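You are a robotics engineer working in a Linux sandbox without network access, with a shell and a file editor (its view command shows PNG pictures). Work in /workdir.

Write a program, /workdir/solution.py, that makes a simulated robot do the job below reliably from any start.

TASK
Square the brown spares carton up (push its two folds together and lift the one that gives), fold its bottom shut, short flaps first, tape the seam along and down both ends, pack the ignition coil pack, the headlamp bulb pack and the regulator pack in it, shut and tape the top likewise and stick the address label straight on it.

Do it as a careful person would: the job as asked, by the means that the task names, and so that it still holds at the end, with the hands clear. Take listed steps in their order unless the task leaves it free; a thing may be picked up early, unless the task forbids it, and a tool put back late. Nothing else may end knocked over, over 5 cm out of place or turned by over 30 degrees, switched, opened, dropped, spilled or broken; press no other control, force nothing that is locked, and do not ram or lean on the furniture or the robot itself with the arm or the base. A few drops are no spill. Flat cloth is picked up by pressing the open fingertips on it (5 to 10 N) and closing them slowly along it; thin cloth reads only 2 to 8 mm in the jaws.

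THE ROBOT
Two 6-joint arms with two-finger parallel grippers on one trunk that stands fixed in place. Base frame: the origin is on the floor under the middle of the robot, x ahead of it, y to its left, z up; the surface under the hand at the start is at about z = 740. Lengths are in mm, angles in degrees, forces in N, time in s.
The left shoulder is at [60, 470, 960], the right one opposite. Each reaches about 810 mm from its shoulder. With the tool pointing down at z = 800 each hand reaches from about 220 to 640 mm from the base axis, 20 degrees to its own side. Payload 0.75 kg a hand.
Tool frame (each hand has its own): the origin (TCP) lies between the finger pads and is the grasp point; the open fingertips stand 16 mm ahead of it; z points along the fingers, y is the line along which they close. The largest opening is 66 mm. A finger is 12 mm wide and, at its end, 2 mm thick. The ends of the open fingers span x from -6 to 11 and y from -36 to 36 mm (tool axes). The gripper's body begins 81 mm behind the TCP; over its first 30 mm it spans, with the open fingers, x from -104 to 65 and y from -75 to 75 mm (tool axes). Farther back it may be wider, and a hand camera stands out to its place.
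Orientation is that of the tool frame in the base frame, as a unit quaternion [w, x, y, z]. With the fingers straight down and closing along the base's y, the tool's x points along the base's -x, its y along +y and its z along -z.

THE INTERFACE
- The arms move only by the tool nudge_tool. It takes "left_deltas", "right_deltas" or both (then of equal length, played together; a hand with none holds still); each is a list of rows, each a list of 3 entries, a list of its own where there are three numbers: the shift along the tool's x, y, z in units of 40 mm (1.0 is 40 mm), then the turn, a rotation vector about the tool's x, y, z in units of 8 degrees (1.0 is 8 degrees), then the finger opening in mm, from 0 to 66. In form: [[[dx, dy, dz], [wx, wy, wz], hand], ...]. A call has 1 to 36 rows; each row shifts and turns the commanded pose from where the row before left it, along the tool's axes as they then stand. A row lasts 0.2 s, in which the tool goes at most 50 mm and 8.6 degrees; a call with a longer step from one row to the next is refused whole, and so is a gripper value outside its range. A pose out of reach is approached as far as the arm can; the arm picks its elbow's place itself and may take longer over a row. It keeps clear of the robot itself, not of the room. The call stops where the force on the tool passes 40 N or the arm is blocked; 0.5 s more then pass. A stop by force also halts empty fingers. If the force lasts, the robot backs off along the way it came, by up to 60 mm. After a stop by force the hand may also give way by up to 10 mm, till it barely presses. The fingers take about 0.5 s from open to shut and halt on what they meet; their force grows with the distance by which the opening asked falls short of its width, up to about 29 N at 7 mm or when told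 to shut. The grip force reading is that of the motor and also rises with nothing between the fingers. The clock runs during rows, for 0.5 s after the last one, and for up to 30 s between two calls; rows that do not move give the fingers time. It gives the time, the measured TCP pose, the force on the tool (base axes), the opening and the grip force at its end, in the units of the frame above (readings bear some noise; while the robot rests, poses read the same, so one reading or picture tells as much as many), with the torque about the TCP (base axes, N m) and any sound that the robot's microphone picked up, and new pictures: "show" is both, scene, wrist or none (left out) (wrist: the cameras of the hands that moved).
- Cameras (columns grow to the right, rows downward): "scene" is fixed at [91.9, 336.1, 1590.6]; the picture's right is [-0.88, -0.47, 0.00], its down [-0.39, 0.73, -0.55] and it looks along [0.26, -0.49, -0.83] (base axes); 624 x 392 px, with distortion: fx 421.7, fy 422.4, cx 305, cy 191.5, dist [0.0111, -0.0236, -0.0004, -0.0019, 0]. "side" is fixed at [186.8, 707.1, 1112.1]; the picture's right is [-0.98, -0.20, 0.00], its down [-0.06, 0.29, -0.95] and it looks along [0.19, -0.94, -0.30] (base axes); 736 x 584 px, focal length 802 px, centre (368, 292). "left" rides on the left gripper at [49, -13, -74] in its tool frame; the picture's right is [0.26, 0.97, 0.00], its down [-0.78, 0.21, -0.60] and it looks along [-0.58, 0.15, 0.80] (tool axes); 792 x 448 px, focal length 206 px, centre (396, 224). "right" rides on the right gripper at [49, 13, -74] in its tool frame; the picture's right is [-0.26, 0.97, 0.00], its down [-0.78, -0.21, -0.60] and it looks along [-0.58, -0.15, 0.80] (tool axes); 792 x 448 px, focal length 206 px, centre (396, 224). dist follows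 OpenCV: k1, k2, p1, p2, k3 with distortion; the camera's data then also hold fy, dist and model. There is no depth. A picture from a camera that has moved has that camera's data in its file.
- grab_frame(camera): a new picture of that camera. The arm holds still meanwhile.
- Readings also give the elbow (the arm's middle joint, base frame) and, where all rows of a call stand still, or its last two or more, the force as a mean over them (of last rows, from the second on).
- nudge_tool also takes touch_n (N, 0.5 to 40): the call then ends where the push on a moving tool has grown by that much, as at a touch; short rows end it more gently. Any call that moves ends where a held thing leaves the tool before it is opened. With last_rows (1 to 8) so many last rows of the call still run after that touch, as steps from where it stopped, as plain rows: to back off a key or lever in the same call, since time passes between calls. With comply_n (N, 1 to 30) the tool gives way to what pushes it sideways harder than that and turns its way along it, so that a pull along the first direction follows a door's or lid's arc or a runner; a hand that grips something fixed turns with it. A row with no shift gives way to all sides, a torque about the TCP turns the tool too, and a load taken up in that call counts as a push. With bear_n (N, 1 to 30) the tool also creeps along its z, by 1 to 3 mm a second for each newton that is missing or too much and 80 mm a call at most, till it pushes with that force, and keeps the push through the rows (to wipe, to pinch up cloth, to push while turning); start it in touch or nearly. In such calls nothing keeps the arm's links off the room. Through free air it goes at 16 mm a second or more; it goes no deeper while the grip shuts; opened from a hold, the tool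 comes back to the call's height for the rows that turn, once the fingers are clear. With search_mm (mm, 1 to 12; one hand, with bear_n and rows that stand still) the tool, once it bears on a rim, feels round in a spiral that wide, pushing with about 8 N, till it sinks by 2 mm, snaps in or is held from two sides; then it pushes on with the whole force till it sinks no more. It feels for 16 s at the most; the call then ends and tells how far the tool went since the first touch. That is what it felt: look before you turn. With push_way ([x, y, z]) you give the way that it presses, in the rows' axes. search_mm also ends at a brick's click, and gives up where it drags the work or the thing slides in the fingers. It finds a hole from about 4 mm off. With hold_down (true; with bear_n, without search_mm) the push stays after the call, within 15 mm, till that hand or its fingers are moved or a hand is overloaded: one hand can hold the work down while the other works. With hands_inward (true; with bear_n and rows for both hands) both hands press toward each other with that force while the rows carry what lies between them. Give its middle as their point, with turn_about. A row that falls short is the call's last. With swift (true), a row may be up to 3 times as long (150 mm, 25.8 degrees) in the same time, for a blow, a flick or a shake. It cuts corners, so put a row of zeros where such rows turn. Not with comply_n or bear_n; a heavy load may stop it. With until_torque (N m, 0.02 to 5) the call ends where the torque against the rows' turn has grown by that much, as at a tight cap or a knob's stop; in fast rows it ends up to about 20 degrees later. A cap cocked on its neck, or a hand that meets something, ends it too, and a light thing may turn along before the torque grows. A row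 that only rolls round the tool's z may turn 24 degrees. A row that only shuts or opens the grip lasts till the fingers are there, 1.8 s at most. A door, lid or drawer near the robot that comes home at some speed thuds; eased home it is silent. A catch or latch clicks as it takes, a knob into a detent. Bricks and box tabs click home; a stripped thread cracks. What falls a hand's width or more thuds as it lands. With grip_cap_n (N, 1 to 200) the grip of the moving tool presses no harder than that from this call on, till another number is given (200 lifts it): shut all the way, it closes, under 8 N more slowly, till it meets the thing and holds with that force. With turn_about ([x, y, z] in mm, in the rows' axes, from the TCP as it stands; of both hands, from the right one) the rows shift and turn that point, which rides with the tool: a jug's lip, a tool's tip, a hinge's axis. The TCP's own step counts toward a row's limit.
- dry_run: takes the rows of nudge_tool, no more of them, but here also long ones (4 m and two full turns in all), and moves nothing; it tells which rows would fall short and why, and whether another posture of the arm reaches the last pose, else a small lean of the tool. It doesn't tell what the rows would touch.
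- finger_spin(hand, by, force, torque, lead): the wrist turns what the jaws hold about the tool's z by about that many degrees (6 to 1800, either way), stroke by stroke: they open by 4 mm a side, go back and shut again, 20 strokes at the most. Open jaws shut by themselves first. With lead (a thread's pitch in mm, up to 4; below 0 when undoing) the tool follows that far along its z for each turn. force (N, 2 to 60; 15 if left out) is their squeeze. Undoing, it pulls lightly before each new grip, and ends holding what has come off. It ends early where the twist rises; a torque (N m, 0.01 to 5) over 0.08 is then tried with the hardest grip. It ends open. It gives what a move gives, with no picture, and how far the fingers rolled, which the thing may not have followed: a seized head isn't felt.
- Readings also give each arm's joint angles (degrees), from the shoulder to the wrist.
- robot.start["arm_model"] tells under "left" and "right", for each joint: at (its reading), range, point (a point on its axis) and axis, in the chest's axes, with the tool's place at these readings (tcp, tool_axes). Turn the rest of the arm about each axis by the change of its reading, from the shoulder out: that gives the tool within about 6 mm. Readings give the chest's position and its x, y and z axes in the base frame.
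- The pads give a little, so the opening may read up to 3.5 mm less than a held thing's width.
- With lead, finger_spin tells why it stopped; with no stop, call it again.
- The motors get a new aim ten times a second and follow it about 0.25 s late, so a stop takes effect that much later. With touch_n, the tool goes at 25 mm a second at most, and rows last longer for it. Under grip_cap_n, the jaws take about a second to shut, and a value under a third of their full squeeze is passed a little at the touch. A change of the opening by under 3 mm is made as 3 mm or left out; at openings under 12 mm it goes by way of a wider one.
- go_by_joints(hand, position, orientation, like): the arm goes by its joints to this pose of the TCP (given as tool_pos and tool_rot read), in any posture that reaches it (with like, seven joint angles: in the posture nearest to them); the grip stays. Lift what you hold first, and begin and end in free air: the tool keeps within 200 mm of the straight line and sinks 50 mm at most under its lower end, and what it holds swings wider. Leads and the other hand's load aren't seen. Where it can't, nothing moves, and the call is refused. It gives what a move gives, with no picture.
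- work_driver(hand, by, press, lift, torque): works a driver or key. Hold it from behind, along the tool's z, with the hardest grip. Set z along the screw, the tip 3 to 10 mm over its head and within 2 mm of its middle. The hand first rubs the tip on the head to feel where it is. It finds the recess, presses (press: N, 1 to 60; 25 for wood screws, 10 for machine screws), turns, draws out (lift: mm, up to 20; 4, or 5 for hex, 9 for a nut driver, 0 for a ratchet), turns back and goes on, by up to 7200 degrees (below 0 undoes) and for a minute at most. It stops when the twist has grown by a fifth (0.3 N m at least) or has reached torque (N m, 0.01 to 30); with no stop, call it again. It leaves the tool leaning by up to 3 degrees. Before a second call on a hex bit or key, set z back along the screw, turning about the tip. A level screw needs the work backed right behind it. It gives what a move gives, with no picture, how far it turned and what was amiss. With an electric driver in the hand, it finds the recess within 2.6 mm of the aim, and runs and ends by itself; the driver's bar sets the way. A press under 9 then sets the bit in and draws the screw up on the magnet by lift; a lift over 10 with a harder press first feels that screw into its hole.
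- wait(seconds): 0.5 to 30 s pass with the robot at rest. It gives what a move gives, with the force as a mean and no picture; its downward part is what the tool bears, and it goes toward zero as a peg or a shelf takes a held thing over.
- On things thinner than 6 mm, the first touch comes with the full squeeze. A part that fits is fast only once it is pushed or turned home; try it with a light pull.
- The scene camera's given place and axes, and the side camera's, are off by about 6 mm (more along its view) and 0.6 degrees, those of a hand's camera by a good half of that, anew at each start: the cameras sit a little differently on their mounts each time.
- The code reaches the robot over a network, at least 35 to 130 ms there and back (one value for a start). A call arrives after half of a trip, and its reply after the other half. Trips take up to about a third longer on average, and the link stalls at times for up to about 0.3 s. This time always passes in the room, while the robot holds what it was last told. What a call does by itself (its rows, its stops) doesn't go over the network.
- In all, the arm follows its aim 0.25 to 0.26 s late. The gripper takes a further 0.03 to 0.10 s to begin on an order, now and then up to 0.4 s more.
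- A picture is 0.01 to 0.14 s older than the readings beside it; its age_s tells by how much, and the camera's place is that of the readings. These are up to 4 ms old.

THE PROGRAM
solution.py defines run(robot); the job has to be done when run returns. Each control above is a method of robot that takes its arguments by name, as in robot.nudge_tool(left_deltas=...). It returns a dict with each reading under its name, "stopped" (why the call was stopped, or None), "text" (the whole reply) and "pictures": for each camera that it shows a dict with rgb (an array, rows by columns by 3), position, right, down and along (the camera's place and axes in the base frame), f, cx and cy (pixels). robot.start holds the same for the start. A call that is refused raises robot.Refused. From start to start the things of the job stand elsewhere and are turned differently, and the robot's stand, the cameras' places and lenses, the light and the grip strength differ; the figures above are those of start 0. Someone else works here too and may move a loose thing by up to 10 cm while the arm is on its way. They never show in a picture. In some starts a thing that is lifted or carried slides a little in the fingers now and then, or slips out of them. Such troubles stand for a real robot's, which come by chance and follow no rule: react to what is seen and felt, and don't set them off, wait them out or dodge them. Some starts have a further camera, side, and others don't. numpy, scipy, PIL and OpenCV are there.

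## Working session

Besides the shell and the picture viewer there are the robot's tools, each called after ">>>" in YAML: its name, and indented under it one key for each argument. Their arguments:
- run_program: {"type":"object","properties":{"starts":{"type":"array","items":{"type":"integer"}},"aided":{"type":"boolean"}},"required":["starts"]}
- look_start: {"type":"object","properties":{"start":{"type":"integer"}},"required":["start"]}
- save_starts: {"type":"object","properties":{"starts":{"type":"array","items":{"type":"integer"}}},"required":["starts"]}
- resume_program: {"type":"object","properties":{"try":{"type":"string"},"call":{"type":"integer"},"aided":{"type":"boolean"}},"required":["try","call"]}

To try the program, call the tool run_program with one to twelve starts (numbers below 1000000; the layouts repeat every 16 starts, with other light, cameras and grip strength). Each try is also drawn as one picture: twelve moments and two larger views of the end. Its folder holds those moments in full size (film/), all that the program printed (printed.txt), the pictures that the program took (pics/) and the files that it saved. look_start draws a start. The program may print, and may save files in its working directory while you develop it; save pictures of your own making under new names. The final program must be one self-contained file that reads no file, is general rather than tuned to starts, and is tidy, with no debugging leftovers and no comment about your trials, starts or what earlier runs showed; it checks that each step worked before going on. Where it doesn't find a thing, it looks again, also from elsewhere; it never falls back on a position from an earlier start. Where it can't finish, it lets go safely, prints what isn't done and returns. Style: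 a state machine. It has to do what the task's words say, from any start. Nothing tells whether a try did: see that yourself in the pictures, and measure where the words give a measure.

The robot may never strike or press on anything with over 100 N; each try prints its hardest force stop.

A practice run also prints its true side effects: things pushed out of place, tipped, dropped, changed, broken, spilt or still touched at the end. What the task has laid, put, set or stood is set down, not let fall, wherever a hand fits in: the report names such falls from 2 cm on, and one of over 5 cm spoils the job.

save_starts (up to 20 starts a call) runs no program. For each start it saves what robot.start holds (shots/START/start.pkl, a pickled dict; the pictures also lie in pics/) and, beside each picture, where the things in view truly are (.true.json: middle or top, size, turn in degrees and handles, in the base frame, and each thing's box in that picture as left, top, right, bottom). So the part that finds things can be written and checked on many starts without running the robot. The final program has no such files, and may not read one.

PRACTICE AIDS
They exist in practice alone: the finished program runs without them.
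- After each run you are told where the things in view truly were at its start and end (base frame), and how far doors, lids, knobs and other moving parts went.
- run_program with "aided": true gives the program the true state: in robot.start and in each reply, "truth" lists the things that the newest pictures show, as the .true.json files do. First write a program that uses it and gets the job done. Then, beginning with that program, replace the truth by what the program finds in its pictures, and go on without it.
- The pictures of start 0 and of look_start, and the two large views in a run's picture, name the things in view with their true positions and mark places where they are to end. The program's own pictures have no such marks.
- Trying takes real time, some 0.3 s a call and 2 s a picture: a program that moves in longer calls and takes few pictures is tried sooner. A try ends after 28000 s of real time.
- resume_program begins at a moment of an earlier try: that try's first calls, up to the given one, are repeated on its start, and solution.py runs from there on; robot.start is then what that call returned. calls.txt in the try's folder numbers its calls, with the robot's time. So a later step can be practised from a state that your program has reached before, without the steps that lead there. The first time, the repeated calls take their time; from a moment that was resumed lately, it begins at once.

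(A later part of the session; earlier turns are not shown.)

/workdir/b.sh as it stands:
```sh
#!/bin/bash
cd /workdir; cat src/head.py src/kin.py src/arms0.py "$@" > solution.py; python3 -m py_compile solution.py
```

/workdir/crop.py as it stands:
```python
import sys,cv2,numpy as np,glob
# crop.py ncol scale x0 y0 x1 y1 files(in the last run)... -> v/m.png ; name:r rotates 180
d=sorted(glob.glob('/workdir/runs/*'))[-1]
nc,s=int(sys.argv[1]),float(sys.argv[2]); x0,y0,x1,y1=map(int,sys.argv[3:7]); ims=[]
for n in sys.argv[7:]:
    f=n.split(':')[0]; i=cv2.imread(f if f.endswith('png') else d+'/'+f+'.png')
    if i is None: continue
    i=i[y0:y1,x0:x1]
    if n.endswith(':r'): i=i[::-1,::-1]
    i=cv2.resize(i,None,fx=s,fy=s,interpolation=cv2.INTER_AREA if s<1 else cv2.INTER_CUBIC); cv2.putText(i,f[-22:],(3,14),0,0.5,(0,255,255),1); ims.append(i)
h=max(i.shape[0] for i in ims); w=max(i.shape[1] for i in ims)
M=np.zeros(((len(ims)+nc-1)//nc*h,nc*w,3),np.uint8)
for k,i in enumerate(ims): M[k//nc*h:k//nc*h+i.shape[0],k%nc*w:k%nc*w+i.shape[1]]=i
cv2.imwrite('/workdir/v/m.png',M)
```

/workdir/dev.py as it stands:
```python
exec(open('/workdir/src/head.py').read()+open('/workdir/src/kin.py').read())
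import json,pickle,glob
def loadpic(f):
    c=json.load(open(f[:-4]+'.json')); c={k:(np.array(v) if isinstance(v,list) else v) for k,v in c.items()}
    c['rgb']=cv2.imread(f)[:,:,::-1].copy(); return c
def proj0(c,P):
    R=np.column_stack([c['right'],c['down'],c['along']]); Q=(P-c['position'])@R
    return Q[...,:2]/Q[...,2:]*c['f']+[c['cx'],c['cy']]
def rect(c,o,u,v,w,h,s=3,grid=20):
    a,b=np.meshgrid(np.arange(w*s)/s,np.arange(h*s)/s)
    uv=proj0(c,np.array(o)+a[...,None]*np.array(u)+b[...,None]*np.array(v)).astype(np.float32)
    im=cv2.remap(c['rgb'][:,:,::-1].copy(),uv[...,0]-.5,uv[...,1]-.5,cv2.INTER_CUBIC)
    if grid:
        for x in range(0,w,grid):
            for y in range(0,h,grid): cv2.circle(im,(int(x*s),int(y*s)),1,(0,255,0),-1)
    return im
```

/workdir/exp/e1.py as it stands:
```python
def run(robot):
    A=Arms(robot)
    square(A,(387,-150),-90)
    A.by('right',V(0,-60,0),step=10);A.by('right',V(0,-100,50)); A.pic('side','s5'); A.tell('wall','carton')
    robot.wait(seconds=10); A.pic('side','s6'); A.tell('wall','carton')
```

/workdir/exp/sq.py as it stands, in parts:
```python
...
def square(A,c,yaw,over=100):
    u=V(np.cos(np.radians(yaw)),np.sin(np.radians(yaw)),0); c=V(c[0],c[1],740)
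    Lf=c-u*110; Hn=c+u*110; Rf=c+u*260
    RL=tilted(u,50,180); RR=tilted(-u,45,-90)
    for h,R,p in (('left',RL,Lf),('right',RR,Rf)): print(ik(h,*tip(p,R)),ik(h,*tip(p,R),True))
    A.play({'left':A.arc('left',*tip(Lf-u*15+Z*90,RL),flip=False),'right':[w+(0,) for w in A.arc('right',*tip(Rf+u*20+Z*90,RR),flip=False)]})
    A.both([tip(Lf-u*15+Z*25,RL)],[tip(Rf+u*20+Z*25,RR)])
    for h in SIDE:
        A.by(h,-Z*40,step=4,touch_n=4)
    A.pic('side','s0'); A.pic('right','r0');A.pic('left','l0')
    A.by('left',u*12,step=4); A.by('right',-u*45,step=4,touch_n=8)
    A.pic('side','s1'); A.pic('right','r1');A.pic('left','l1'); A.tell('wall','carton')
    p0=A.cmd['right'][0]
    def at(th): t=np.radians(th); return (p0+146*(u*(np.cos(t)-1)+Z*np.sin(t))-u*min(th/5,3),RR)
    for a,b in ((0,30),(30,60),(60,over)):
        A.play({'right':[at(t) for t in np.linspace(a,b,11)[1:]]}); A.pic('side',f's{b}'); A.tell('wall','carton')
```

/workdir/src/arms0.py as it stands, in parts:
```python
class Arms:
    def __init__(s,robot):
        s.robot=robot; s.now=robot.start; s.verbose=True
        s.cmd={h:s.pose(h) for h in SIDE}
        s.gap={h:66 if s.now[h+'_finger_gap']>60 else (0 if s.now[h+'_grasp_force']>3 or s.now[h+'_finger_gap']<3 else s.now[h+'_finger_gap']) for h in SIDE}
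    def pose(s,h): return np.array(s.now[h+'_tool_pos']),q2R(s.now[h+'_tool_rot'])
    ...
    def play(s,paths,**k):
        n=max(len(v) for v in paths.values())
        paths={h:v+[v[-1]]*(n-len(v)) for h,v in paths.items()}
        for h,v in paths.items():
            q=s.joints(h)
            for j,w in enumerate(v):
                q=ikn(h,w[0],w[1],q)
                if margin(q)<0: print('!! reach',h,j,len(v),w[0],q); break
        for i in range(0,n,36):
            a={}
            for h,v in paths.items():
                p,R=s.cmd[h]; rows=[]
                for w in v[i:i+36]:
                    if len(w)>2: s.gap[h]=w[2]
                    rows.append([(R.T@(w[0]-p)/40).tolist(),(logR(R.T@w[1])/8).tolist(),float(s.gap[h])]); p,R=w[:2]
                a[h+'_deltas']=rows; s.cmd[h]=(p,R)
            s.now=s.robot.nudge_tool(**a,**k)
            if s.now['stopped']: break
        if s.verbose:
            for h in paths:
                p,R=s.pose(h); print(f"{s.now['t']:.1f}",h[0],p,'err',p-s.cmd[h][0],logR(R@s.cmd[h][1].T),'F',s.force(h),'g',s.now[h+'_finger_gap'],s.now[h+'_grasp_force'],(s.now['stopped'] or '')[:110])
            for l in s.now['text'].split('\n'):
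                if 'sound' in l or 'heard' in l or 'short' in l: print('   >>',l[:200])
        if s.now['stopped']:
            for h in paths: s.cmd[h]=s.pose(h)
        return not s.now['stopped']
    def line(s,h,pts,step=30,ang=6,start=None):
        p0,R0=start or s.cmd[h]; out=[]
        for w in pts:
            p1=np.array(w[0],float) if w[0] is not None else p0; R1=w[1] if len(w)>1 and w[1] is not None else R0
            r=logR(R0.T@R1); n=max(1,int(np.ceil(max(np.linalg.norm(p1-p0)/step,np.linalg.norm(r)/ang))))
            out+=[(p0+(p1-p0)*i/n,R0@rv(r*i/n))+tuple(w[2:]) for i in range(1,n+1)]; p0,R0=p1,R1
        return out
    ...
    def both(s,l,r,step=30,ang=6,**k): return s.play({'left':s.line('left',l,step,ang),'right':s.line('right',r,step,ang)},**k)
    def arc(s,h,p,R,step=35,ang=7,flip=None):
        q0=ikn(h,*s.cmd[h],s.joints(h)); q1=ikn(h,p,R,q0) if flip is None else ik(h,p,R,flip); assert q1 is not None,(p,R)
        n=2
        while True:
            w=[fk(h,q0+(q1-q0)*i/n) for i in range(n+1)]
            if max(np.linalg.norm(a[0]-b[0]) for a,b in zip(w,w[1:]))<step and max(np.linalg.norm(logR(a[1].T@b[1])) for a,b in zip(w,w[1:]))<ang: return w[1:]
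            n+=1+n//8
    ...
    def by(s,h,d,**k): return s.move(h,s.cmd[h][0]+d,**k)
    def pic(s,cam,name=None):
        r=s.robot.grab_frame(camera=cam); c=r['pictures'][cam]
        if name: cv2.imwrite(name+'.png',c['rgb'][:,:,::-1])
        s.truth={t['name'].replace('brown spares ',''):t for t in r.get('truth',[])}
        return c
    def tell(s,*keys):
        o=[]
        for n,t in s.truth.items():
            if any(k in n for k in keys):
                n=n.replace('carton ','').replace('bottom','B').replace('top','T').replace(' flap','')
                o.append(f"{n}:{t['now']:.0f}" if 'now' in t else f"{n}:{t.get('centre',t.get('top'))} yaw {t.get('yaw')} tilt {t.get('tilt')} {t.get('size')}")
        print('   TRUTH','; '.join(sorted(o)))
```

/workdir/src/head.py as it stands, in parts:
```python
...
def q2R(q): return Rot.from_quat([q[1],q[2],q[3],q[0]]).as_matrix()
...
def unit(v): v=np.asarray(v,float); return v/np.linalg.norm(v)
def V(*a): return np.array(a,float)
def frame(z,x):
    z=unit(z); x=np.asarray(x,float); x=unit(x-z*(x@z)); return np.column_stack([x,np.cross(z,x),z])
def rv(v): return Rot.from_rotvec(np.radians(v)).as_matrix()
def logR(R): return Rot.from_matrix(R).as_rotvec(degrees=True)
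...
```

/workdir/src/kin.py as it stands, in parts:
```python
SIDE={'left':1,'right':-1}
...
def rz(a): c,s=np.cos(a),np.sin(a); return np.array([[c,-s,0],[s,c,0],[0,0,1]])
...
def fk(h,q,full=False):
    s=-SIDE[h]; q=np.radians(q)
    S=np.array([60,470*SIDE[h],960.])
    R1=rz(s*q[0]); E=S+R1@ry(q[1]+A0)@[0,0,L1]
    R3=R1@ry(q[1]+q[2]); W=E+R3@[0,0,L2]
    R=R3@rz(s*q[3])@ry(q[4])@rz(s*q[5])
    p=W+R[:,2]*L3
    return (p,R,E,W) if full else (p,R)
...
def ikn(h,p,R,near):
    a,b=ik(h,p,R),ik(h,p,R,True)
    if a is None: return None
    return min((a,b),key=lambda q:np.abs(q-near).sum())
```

View /workdir/v/m.png

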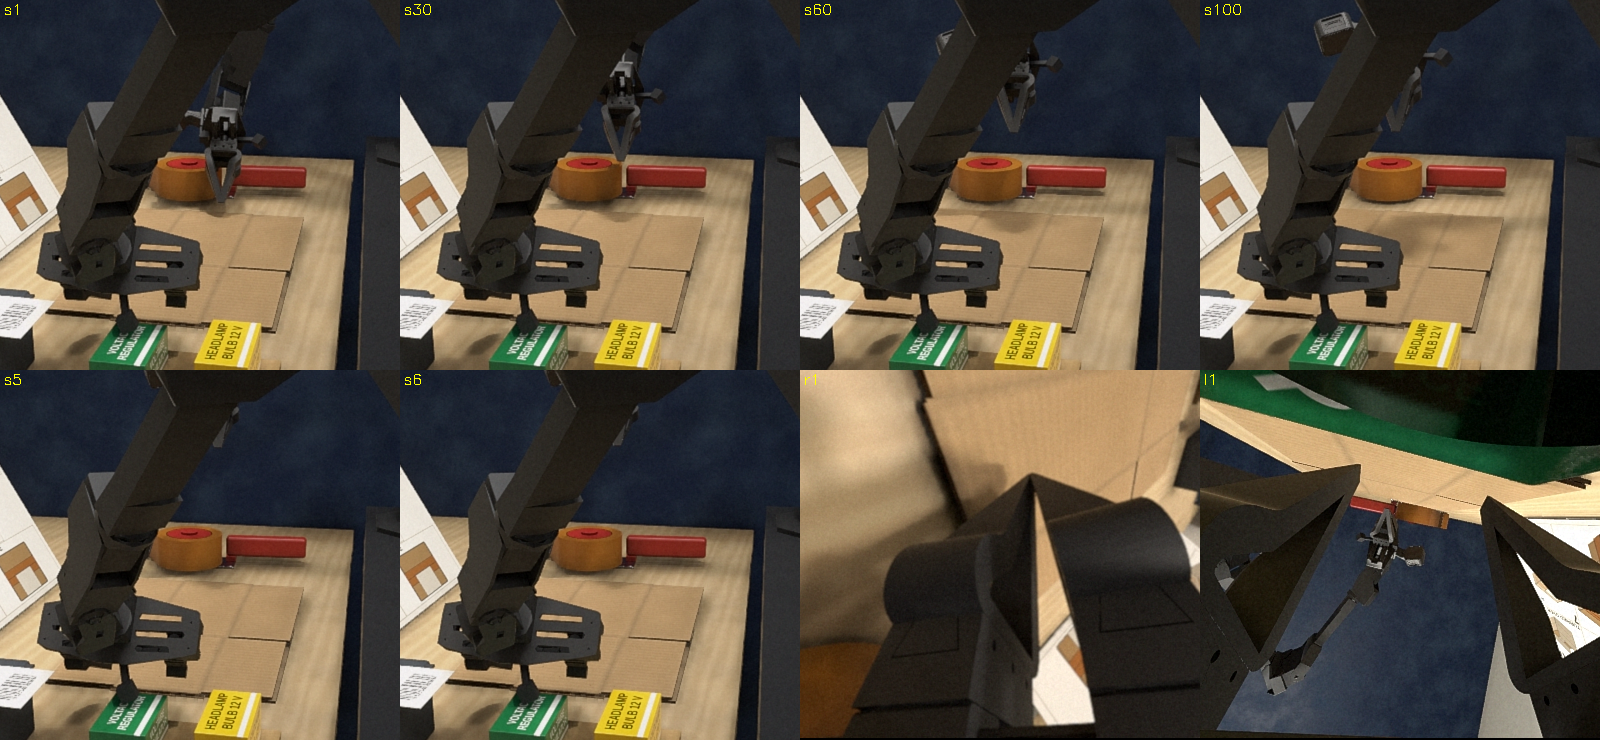

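```bash
cd /workdir
sed -i 's/RL=tilted(u,50,180); RR=tilted(-u,45,-90)/RL=tilted(u,30,90); RR=tilted(-u,25,-90)/; s/A.arc(.left.,\*tip(Lf-u\*15+Z\*90,RL),flip=False)/[w+(0,) for w in &]/' exp/sq.py; ./b.sh exp/sq.py exp/e1.py
cat >> src/arms0.py <<'E'
        
E
sed -i "s/            if any(k in n for k in keys):/            if any(k in n.replace('carton ','') for k in keys) and 'inside' not in n:/" src/arms0.py;  ./b.sh exp/sq.py exp/e1.py
```

```text
(no output)
```

>>> run_program:
  starts: [0]
  aided: true

```text
start 0: the program ran to its end; ended at 33 s after 23 calls; force stops 0; side effects: none; picture: runs/010_start0/film.png
truly, at the start (base frame, mm): brown spares carton middle [387.0, -150.0, 742.0], turned -90.0 degrees; ignition coil pack middle [332.0, 198.0, 770.0], turned -90.0 degrees; brown spares carton inside top [342.0, -150.0, 818.0], turned -90.0 degrees; headlamp bulb pack middle [287.0, 90.0, 771.0], turned -90.0 degrees; regulator pack middle [377.0, 90.0, 767.0], turned -90.0 degrees; address label middle [506.0, 120.0, 815.0], turned -90.0 degrees; small goods board middle [332.0, 130.0, 744.0], turned -90.0 degrees; label feeder middle [532.0, 120.0, 777.0], turned -90.0 degrees; brown spares carton left bottom flap middle [302.0, -115.0, 748.0], turned to 0.0 degrees (shut 90.0, open 0.0); brown spares carton front bottom flap middle [298.0, -150.0, 742.0], turned to 0.0 degrees (shut 90.0, open 0.0); brown spares carton left wall middle [387.0, -115.0, 748.0], turned to 2.0 degrees (shut 90.0, open 0.0); brown spares carton left top flap middle [472.0, -115.0, 748.0], turned to 0.0 degrees (shut 90.0, open 0.0); brown spares carton back bottom flap middle [298.0, -300.0, 751.0], turned to 0.0 degrees (shut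 90.0, open 0.0); brown spares carton back wall middle [387.0, -300.0, 751.0], turned to 178.0 degrees (shut 90.0, open 0.0); brown spares carton front top flap middle [476.0, -150.0, 742.0], turned to 0.0 degrees (shut 90.0, open 0.0); brown spares carton back top flap middle [476.0, -300.0, 751.0], turned to 0.0 degrees (shut 90.0, open 0.0)
truly, at the end (base frame, mm): brown spares carton middle [387.0, -150.0, 742.0], turned -90.0 degrees; ignition coil pack middle [332.0, 198.0, 770.0], turned -90.0 degrees; brown spares carton inside top [342.0, -150.0, 818.0], turned -90.0 degrees; headlamp bulb pack middle [287.0, 90.0, 771.0], turned -90.0 degrees; regulator pack middle [377.0, 90.0, 767.0], turned -90.0 degrees; address label middle [506.0, 120.0, 815.0], turned -90.0 degrees; brown spares carton left wall middle [387.0, -115.0, 748.0], turned to 2.0 degrees (shut 90.0, open 0.0); brown spares carton left top flap middle [472.0, -115.0, 748.0], turned to 0.0 degrees (shut 90.0, open 0.0); brown spares carton left bottom flap middle [302.0, -115.0, 748.0], turned to 0.0 degrees (shut 90.0, open 0.0); brown spares carton front top flap middle [476.0, -150.0, 742.0], turned to 0.0 degrees (shut 90.0, open 0.0); brown spares carton front bottom flap middle [298.0, -150.0, 742.0], turned to 0.0 degrees (shut 90.0, open 0.0); small goods board middle [332.0, 130.0, 744.0], turned -90.0 degrees; label feeder middle [532.0, 120.0, 777.0], turned -90.0 degrees; brown spares carton back wall middle [387.0, -300.0, 751.0], turned to 178.0 degrees (shut 90.0, open 0.0); brown spares carton back bottom flap middle [298.0, -300.0, 751.0], turned to 0.0 degrees (shut 90.0, open 0.0); brown spares carton back top flap middle [476.0, -300.0, 751.0], turned to 0.0 degrees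 (shut 90.0, open 0.0)
truly, parts that move: brown spares carton left bottom flap turns from 90 (shut) to 0 (open) degrees: 0 at the start, 0 to 0 on the way, 0 at the end; brown spares carton front bottom flap turns from 90 (shut) to 0 (open) degrees: 0 at the start, 0 to 0 on the way, 0 at the end; brown spares carton left wall turns from 90 (shut) to 0 (open) degrees: 2 at the start, 2 to 2 on the way, 2 at the end; brown spares carton left top flap turns from 90 (shut) to 0 (open) degrees: 0 at the start, 0 to 0 on the way, 0 at the end; brown spares carton back bottom flap turns from 90 (shut) to 0 (open) degrees: 0 at the start, 0 to 0 on the way, 0 at the end; brown spares carton back wall turns from 90 (shut) to 0 (open) degrees: 178 at the start, 178 to 178 on the way, 178 at the end; brown spares carton front top flap turns from 90 (shut) to 0 (open) degrees: 0 at the start, 0 to 0 on the way, 0 at the end; brown spares carton back top flap turns from 90 (shut) to 0 (open) degrees: 0 at the start, 0 to 0 on the way, 0 at the end
[50.9 51.7 73.3 32.9 35.5 27. ] [  50.9   51.7   73.3 -147.1  -35.5 -153. ]
[ -5.5  26.7 125.5  42.6  38.5 -41.7] [  -5.5   26.7  125.5 -137.4  -38.5  138.3]
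3.0 l [388.2 -14.8 846.1] err [1.2 2.2 2.2] [ 0.1 -0.1  0.3] F [-2.3  3.6  2.3] g 0.0 22.1 
3.0 r [ 385.1 -430.8  844.4] err [-1.9  6.  -0.1] [0.9 0.6 0.1] F [ 7.6 -0.1 -3.5] g 0.0 22.6 
4.2 l [389.7 -17.2 786.6] err [ 2.7 -0.2  7.7] [-0.3 -0.4  0.1] F [ 0.6 -1.5  3.4] g 0.0 21.7 
4.2 r [ 388.1 -431.5  783.5] err [1.1 5.3 4. ] [ 0.8 -0.4  0. ] F [ 1.9 -0.3  3.5] g 0.0 22.7 
5.5 l [386.2 -13.5 771. ] err [-0.8  3.5 32.1] [ 0.8  0.4 -0.3] F [-1.9  2.4 -2.8] g 0.0 21.4 stopped in row 4 (left hand): the force on the tool changed by as much as was asked; the commanded pose now li
6.7 r [ 387.8 -430.7  780.4] err [ 0.8  6.1 40.9] [ 1.  -0.4  0.1] F [ 1.2 -0.1 -3.6] g 0.0 22.9 stopped in row 3 (right hand): the force on the tool changed by as much as was asked; the commanded pose now l
8.2 l [387.6 -23.5 774.5] err [1.4 2.  3.5] [-0.  -0.3  0.2] F [-6.4  9.7  3.5] g 0.0 20.9 
11.1 r [ 387.2 -388.6  779.4] err [-0.6 -2.9 -1. ] [-0.2  0.2 -0.1] F [ 3.9 -1.7 -4. ] g 0.0 23.2 
   TRUTH back wall:178; carton:[387.0, -150.0, 742.0] yaw -90.0 tilt 0 [220.0, 101.0, 4.0]; left wall:2; right wall:2
13.9 r [ 385.2 -367.3  849.4] err [-2.6 -4.2 -4. ] [-0.4  0.9 -0.3] F [ 0.4 -2.  -7. ] g 0.0 22.7 
   TRUTH back wall:178; carton:[387.0, -150.0, 742.0] yaw -90.0 tilt 0 [220.0, 101.0, 4.0]; left wall:2; right wall:2
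16.6 r [ 384.1 -314.5  901.1] err [-3.7 -4.8 -5.7] [-0.7  1.  -0.2] F [ 0.6 -1.1 -5.5] g 0.0 22.7 
   TRUTH back wall:178; carton:[387.0, -150.0, 742.0] yaw -90.0 tilt 0 [220.0, 101.0, 4.0]; left wall:2; right wall:2
19.3 r [ 386.6 -215.1  923.1] err [-1.2 -3.8 -1.1] [-0.8  0.  -0.2] F [-6.9 -4.8 -0.4] g 0.0 22.3 
   TRUTH back wall:178; carton:[387.0, -150.0, 742.0] yaw -90.0 tilt 0 [220.0, 101.0, 4.0]; left wall:2
21.1 r [ 387.3 -270.   920.1] err [-0.5  1.3 -4.1] [-1.   0.4 -0. ] F [10.   4.3 -2.4] g 0.0 22.7 
22.5 r [ 386.3 -370.4  966.4] err [-1.5  0.9 -7.8] [-0.4  1.2 -0.4] F [ 0.8  0.6 -6. ] g 0.0 22.9 
   TRUTH back wall:178; carton:[387.0, -150.0, 742.0] yaw -90.0 tilt 0 [220.0, 101.0, 4.0]; left wall:2; right wall:2
   TRUTH back wall:178; carton:[387.0, -150.0, 742.0] yaw -90.0 tilt 0 [220.0, 101.0, 4.0]; left wall:2; right wall:2
```

```bash
cd /workdir; python3 crop.py 4 1 170 80 570 450 s1 s30 s60 s100 s5 s6 r1 l1
```

```text
(no output)
```

View /workdir/v/m.png

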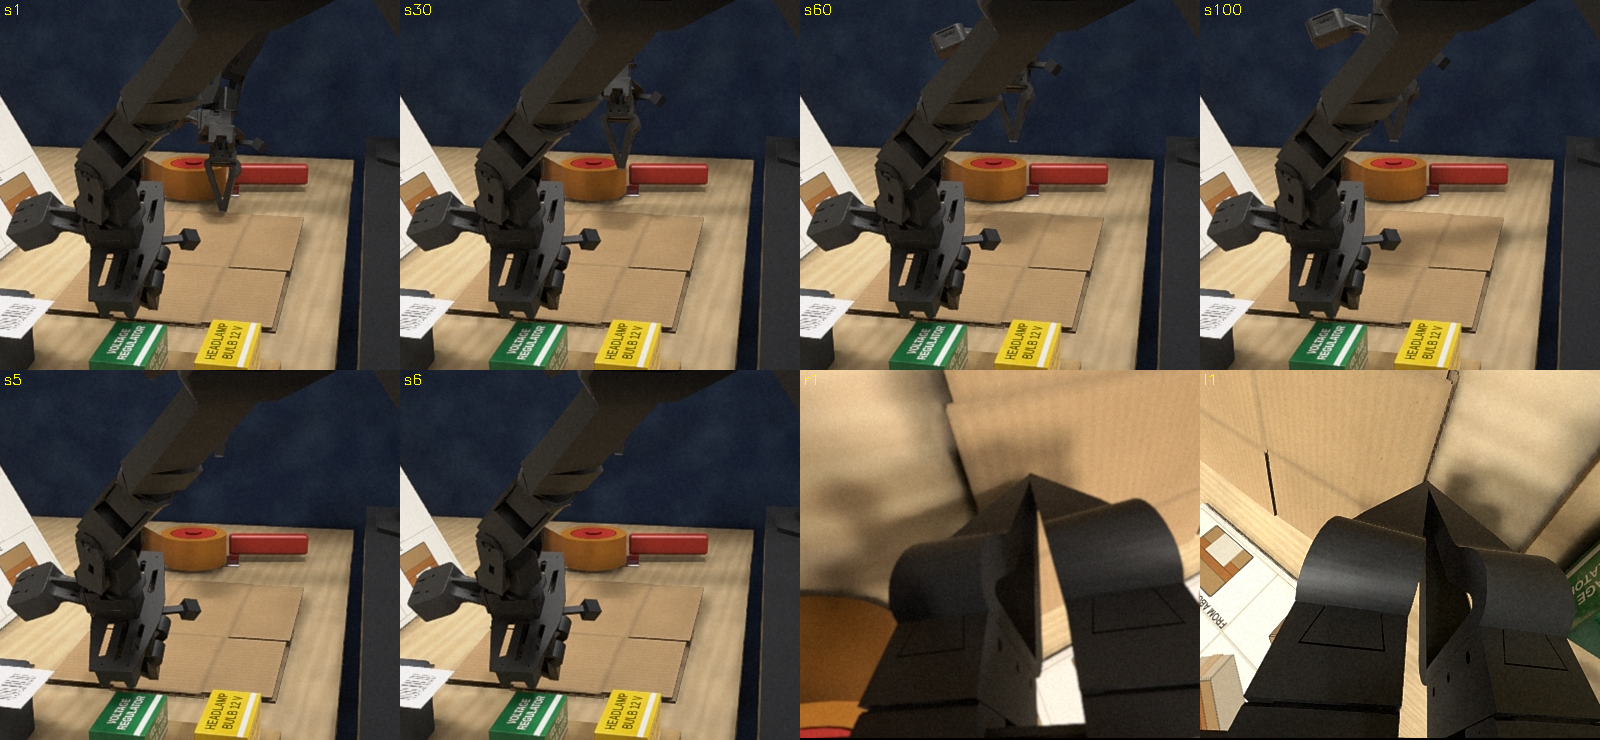

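```bash
cd /workdir
python3 - <<'E'
s=open('src/arms0.py').read()
s=s.replace("            if s.now['stopped']: break\n","            s.log(k)\n            if s.now['stopped']: break\n")
s=s.replace("        if s.now['stopped']:\n            for h in paths: s.cmd[h]=s.pose(h)","        if s.now['stopped'] or 'bear_n' in k:\n            for h in paths: s.cmd[h]=s.pose(h); s.known[h]=False")
s=s.replace("s.verbose=True\n","s.verbose=True; s.known={h:robot.start['t']==0 for h in SIDE}; s.data=[]\n",1)
s=s.replace("    def line(s","""    def log(s,k):
        s.data.append(dict(now={a:b for a,b in s.now.items() if a not in('pictures','truth')},cmd=dict(s.cmd),known={h:s.known[h] and not k and not s.now['stopped'] for h in SIDE})); pickle.dump(s.data,open('log.pkl','wb'))
    def bear(s,h,way,n,rows=8,**k):
        return s.play({h:[s.cmd[h]]*rows},bear_n=n,push_way=(s.cmd[h][1].T@unit(way)).tolist(),**k)
    def line(s""")
open('src/arms0.py','w').write(s)
s=open('exp/sq.py').read()
s=s.replace("A.by(h,-Z*40,step=4,touch_n=4)","A.bear(h,-Z,2,12)").replace("A.by('right',-u*45,step=4,touch_n=8)","A.by('right',-u*12,step=4); A.bear('right',-u,5,12)")
open('exp/sq.py','w').write(s)
E
cat > exp/e1.py <<'E'
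def run(robot):
    A=Arms(robot); A.verbose=False
    rg=np.random.default_rng(0)
    for i in range(14):
        A.both(*[[(V(380,SIDE[h]*220,980)+rg.uniform(-80,80,3),rv(rg.uniform(-25,25,3))@frame(-Z,-X))] for h in SIDE],step=40,ang=8)
    A.verbose=True
    square(A,(387,-150),-90)
    A.by('right',V(0,-60,0),step=10);A.by('right',V(0,-100,50)); A.pic('side','s5'); A.tell('wall','carton')
    robot.wait(seconds=10); A.pic('side','s6'); A.tell('wall','carton')
E
./b.sh exp/sq.py exp/e1.py
```

```text
(no output)
```

>>> run_program:
  starts: [0]
  aided: true

```text
start 0: the program ran to its end; ended at 61 s after 38 calls; force stops 0; side effects: pk carton is still touched; picture: runs/011_start0/film.png
truly, at the start (base frame, mm): brown spares carton middle [387.0, -150.0, 742.0], turned -90.0 degrees; ignition coil pack middle [332.0, 198.0, 770.0], turned -90.0 degrees; brown spares carton inside top [342.0, -150.0, 818.0], turned -90.0 degrees; headlamp bulb pack middle [287.0, 90.0, 771.0], turned -90.0 degrees; regulator pack middle [377.0, 90.0, 767.0], turned -90.0 degrees; address label middle [506.0, 120.0, 815.0], turned -90.0 degrees; small goods board middle [332.0, 130.0, 744.0], turned -90.0 degrees; label feeder middle [532.0, 120.0, 777.0], turned -90.0 degrees; brown spares carton left bottom flap middle [302.0, -115.0, 748.0], turned to 0.0 degrees (shut 90.0, open 0.0); brown spares carton front bottom flap middle [298.0, -150.0, 742.0], turned to 0.0 degrees (shut 90.0, open 0.0); brown spares carton left wall middle [387.0, -115.0, 748.0], turned to 2.0 degrees (shut 90.0, open 0.0); brown spares carton left top flap middle [472.0, -115.0, 748.0], turned to 0.0 degrees (shut 90.0, open 0.0); brown spares carton back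 bottom flap middle [298.0, -300.0, 751.0], turned to 0.0 degrees (shut 90.0, open 0.0); brown spares carton back wall middle [387.0, -300.0, 751.0], turned to 178.0 degrees (shut 90.0, open 0.0); brown spares carton front top flap middle [476.0, -150.0, 742.0], turned to 0.0 degrees (shut 90.0, open 0.0); brown spares carton back top flap middle [476.0, -300.0, 751.0], turned to 0.0 degrees (shut 90.0, open 0.0)
truly, at the end (base frame, mm): brown spares carton middle [387.0, -145.0, 746.0], turned -89.0 degrees; ignition coil pack middle [332.0, 198.0, 770.0], turned -90.0 degrees; brown spares carton inside top [342.0, -148.0, 822.0], turned -89.0 degrees; headlamp bulb pack middle [287.0, 90.0, 771.0], turned -90.0 degrees; regulator pack middle [378.0, 87.0, 767.0], turned -90.0 degrees; address label middle [506.0, 120.0, 815.0], turned -90.0 degrees; brown spares carton left wall middle [386.0, -110.0, 753.0], turned to 2.0 degrees (shut 90.0, open 0.0); brown spares carton left top flap middle [471.0, -109.0, 753.0], turned to 0.0 degrees (shut 90.0, open 0.0); brown spares carton left bottom flap middle [302.0, -111.0, 753.0], turned to 0.0 degrees (shut 90.0, open 0.0); brown spares carton front top flap middle [476.0, -144.0, 746.0], turned to -0.0 degrees (shut 90.0, open 0.0); brown spares carton front bottom flap middle [298.0, -146.0, 746.0], turned to -0.0 degrees (shut 90.0, open 0.0); small goods board middle [332.0, 130.0, 744.0], turned -90.0 degrees; label feeder middle [532.0, 120.0, 777.0], turned -90.0 degrees; brown spares carton back wall middle [388.0, -295.0, 749.0], turned to 178.0 degrees (shut 90.0, open 0.0); brown spares carton back top flap middle [477.0, -294.0, 749.0], turned to 0.0 degrees (shut 90.0, open 0.0); red tape gun middle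 [417.0, -550.0, 769.0], turned 10.0 degrees
truly, parts that move: brown spares carton left bottom flap turns from 90 (shut) to 0 (open) degrees: 0 at the start, 0 to 0 on the way, 0 at the end; brown spares carton front bottom flap turns from 90 (shut) to 0 (open) degrees: 0 at the start, 0 to 0 on the way, -0 at the end; brown spares carton left wall turns from 90 (shut) to 0 (open) degrees: 2 at the start, 2 to 2 on the way, 2 at the end; brown spares carton left top flap turns from 90 (shut) to 0 (open) degrees: 0 at the start, 0 to 0 on the way, 0 at the end; brown spares carton back bottom flap turns from 90 (shut) to 0 (open) degrees: 0 at the start, 0 to 0 on the way, 0 at the end; brown spares carton back wall turns from 90 (shut) to 0 (open) degrees: 178 at the start, 178 to 178 on the way, 178 at the end; brown spares carton front top flap turns from 90 (shut) to 0 (open) degrees: 0 at the start, 0 to 0 on the way, -0 at the end; brown spares carton back top flap turns from 90 (shut) to 0 (open) degrees: 0 at the start, 0 to 0 on the way, 0 at the end
!! reach left 5 6 [ 398.5  201.4 1059.6] [ 42.8  34.2  43.2 -11.7 126.   45.5]
!! reach right 6 7 [ 421.3 -218.  1048.7] [ 35.9  41.3  33.2  -3.  132.8  56.5]
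[50.9 51.7 73.3 32.9 35.5 27. ] [  50.9   51.7   73.3 -147.1  -35.5 -153. ]
[ -5.5  26.7 125.5  42.6  38.5 -41.7] [  -5.5   26.7  125.5 -137.4  -38.5  138.3]
26.5 l [387.9 -17.  844.3] err [0.9 0.  0.4] [ 0.3 -0.2 -0.4] F [-7.4  8.9  2.1] g 0.0 21.3 
26.5 r [ 413.  -416.6  826. ] err [ 26.   20.2 -18.5] [ 3.4 -2.   4.4] F [1.5 0.8 3.4] g 0.0 22.7 
27.7 l [389.8 -19.9 786.9] err [ 2.8 -2.9  8. ] [-0.3 -0.4 -0. ] F [ 1.2 -1.5  3.1] g 0.0 21.5 
27.7 r [ 412.7 -416.2  766. ] err [ 25.7  20.6 -13.5] [ 4.1 -2.1  4.3] F [-8.  -3.5 23.8] g 0.0 22.3 
30.6 l [388.5 -18.3 759.1] err [  1.5  -1.3 -19.8] [-0.1 -0.3 -0.1] F [-4.2  2.9  4.3] g 0.0 21.1 
33.5 r [ 412.3 -416.2  766.4] err [ 25.3  20.6 -13.1] [ 4.  -1.9  3.8] F [ 1.5 -1.3  7.3] g 0.0 22.6 
34.9 l [392.4 -26.4 757.3] err [ 3.9  3.9 -1.8] [0.1 0.1 0.2] F [-6.9 10.8  4.5] g 0.0 20.6 
36.1 r [ 413.9 -413.2  766.4] err [ 1.6 -9.   0. ] [-0.3 -0.  -0.4] F [ 1.  -4.9  5.8] g 0.0 23.1 
39.0 r [ 415.  -408.9  766.6] err [ 2.7 -4.7  0.2] [-0.5 -0.4 -0.5] F [ 4.4 -6.2  4. ] g 0.0 22.3 
   TRUTH back wall:178; carton:[387.0, -143.0, 746.0] yaw -89.0 tilt 2 [220.0, 101.0, 4.0]; left wall:2; right wall:2
41.8 r [ 406.  -381.5  830.7] err [-9.   4.8 -8.9] [0.2 1.7 0.8] F [-0.8 -0.3 -6.8] g 0.0 22.7 
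   TRUTH back wall:178; carton:[387.0, -144.0, 746.0] yaw -89.0 tilt 2 [220.0, 101.0, 4.0]; left wall:2; right wall:2
44.4 r [ 406.3 -327.6  883.5] err [-8.7  5.3 -9.5] [-0.2  1.8  0.8] F [ 0.5 -0.6 -5.7] g 0.0 23.1 
   TRUTH back wall:178; carton:[387.0, -144.0, 746.0] yaw -89.0 tilt 2 [220.0, 101.0, 4.0]; left wall:2; right wall:2
47.0 r [ 406.9 -230.7  905.2] err [-8.1  3.8 -5.2] [-0.3  0.9  0.9] F [-7.5 -4.5 -0.3] g 0.0 23.0 
   TRUTH back wall:178; carton:[387.0, -144.0, 746.0] yaw -89.0 tilt 2 [220.0, 101.0, 4.0]; left wall:2; right wall:2
49.1 r [ 409.6 -285.7  902.1] err [-5.4  8.8 -8.3] [-0.5  1.3  1. ] F [ 9.2  3.8 -2.4] g 0.0 22.4 
50.4 r [ 409.1 -384.9  949. ] err [ -5.9   9.6 -11.4] [0.2 2.  0.7] F [ 1.1  0.4 -4.7] g 0.0 22.6 
   TRUTH back wall:178; carton:[387.0, -144.0, 746.0] yaw -89.0 tilt 2 [220.0, 101.0, 4.0]; left wall:2; right wall:2
   TRUTH back wall:178; carton:[387.0, -145.0, 746.0] yaw -89.0 tilt 2 [220.0, 101.0, 4.0]; left wall:2; right wall:2
```

```bash
cd /workdir; python3 crop.py 4 1 170 80 570 450 s1 s30 s60 s100 s5 s6 r1 l1; sed -n 7,10p runs/011*/printed.txt; cat > fitk.py <<'E'
from dev import *
def jac(h,q):
    p,R=fk(h,q); J=np.zeros((6,6))
    for j in range(6):
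        d=np.zeros(6); d[j]=.01; p1,R1=fk(h,q+d); J[:3,j]=(p1-p)/1000/np.radians(.01); J[3:,j]=logR(R1@R.T)/.01
    return J
import sys
D=pickle.load(open(sys.argv[1]+'/log.pkl','rb'))
np.set_printoptions(precision=3)
for h in SIDE:
    T=[];Q=[]
    for d in D:
        if not d['known'][h]: continue
        n=d['now']; q=np.delete(n[h+'_joint angles'],2); q=ikn(h,np.array(n[h+'_tool_pos']),q2R(n[h+'_tool_rot']),q)
        T.append(jac(h,q).T@np.r_[n[h+'_force'],n[h+'_wrist_torque']]); Q.append(q-ikn(h,*d['cmd'][h],q))
    T=np.array(T);Q=np.array(Q)
    for j in range(6):
        a=np.polyfit(T[:,j],Q[:,j],1); print(h,j,'deg/Nm',a,'res',np.std(Q[:,j]-np.polyval(a,T[:,j])).round(3),'sd dq',Q[:,j].std().round(2),'tau range',T[:,j].min().round(2),T[:,j].max().round(2))
E
python3 fitk.py runs/011_start0
```

```text
27.7 l [389.8 -19.9 786.9] err [ 2.8 -2.9  8. ] [-0.3 -0.4 -0. ] F [ 1.2 -1.5  3.1] g 0.0 21.5 
27.7 r [ 412.7 -416.2  766. ] err [ 25.7  20.6 -13.5] [ 4.1 -2.1  4.3] F [-8.  -3.5 23.8] g 0.0 22.3 
30.6 l [388.5 -18.3 759.1] err [  1.5  -1.3 -19.8] [-0.1 -0.3 -0.1] F [-4.2  2.9  4.3] g 0.0 21.1 
33.5 r [ 412.3 -416.2  766.4] err [ 25.3  20.6 -13.1] [ 4.  -1.9  3.8] F [ 1.5 -1.3  7.3] g 0.0 22.6 
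left 0 deg/Nm [ 0.148 -0.087] res 0.318 sd dq 0.33 tau range -0.96 1.25
left 1 deg/Nm [ 0.132 -0.169] res 0.535 sd dq 0.55 tau range -2.03 1.26
left 2 deg/Nm [0.113 0.077] res 0.424 sd dq 0.51 tau range -2.89 3.78
left 3 deg/Nm [-0.008  0.059] res 0.422 sd dq 0.42 tau range -0.4 0.55
left 4 deg/Nm [ 0.097 -0.251] res 0.374 sd dq 0.41 tau range -1.94 2.99
left 5 deg/Nm [2.923 0.011] res 0.376 sd dq 0.48 tau range -0.17 0.13
right 0 deg/Nm [0.094 0.269] res 0.902 sd dq 0.9 tau range -0.87 1.75
right 1 deg/Nm [-0.893  0.582] res 2.035 sd dq 2.62 tau range -6.49 1.95
right 2 deg/Nm [0.515 0.496] res 2.764 sd dq 3.11 tau range -3.98 3.75
right 3 deg/Nm [0.285 1.296] res 1.741 sd dq 1.74 tau range -0.35 0.48
right 4 deg/Nm [-0.199 -1.748] res 2.814 sd dq 2.84 tau range -2.89 2.8
right 5 deg/Nm [ 3.873 -2.432] res 2.908 sd dq 2.93 tau range -0.12 0.17
```

View /workdir/v/m.png

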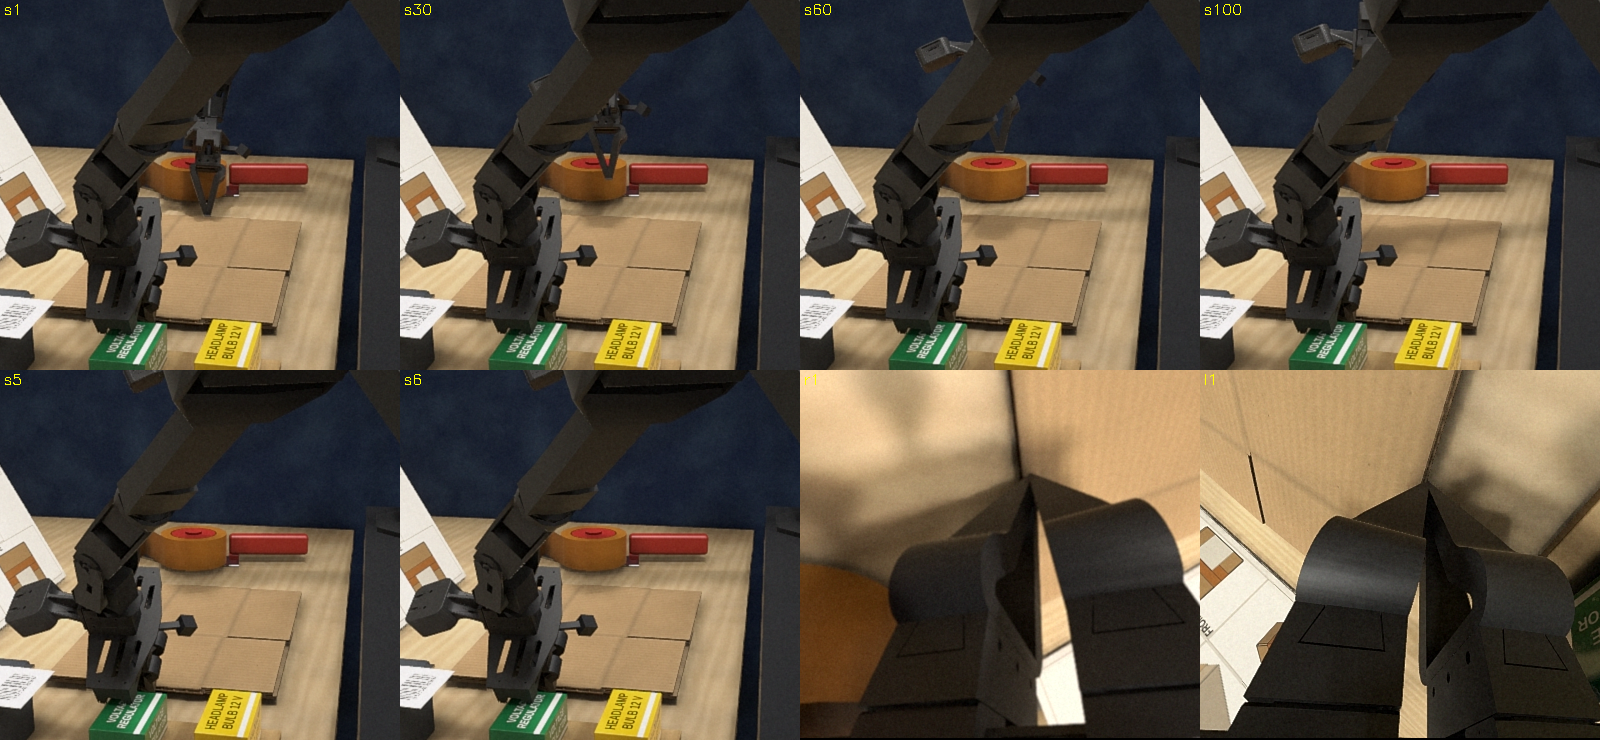

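```bash
cd /workdir
python3 - <<'E'
s=open('src/arms0.py').read()
s=s.replace("    def line(s","""    def settle(s,*hs,n=1):
        for i in range(n):
            goal={h:s.cmd[h] for h in hs}
            for h in hs:
                p,R=s.pose(h); s.cmd[h]=(p,R)
            s.play({h:s.line(h,[goal[h]],10,3) for h in hs})
    def line(s""")
open('src/arms0.py','w').write(s)
E
cat > exp/sq.py <<'E'
def tilted(d,th,roll):
    t=np.radians(th); z=unit(d)*np.sin(t)-Z*np.cos(t); return frame(z,unit(d)*np.cos(t)+Z*np.sin(t))@rz(np.radians(roll))
def tip(p,R): return np.array(p,float)-R[:,2]*16,R
def square(A,c,yaw,over=100):
    u=V(np.cos(np.radians(yaw)),np.sin(np.radians(yaw)),0); c=V(c[0],c[1],740)
    Lf=c-u*110; Hn=c+u*110; Rf=c+u*260
    RL=tilted(u,20,90); RR=tilted(-u,20,-90)
    A.play({'left':[w+(0,) for w in A.arc('left',*tip(Lf-u*18+Z*90,RL),flip=False)],'right':[w+(0,) for w in A.arc('right',*tip(Rf+u*20+Z*90,RR),flip=False)]})
    A.both([tip(Lf-u*18+Z*20,RL)],[tip(Rf+u*20+Z*20,RR)])
    for h in SIDE: A.bear(h,-Z,1,10)
    A.by('left',u*10+Z*2,step=4); A.by('right',-u*14+Z*2,step=4); A.bear('right',-u,6,12)
    A.pic('right','r1');A.pic('left','l1'); A.tell('wall','carton')
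    p0=A.cmd['right'][0]; l0=A.cmd['left'][0]+RL[:,2]*16
    def sh(th): return np.clip((th-20)/50,0,1)
    def at(th): t=np.radians(th); return (p0+146*(u*(np.cos(t)-1)+Z*np.sin(t))-u*(2+min(th/5,3))+u*45*sh(th),tilted(-u,20+25*sh(th),-90))
    def lt(th): return tip(l0+u*45*sh(th),tilted(u,20+22*sh(th),90))
    for a,b in ((0,30),(30,60),(60,over)):
        T=np.linspace(a,b,13)[1:]
        A.play({'right':[at(t) for t in T],'left':[lt(t) for t in T]}); A.pic('scene',f's{b}'); A.tell('wall','carton')
E
cat > exp/e1.py <<'E'
def run(robot):
    A=Arms(robot)
    square(A,(387,-150),-90)
    A.by('right',V(0,-60,0),step=10);A.by('right',V(0,-100,50)); A.pic('scene','s5'); A.tell('wall','carton')
    robot.wait(seconds=10); A.pic('scene','s6'); A.tell('wall','carton')
E
./b.sh exp/sq.py exp/e1.py
```

```text
(no output)
```

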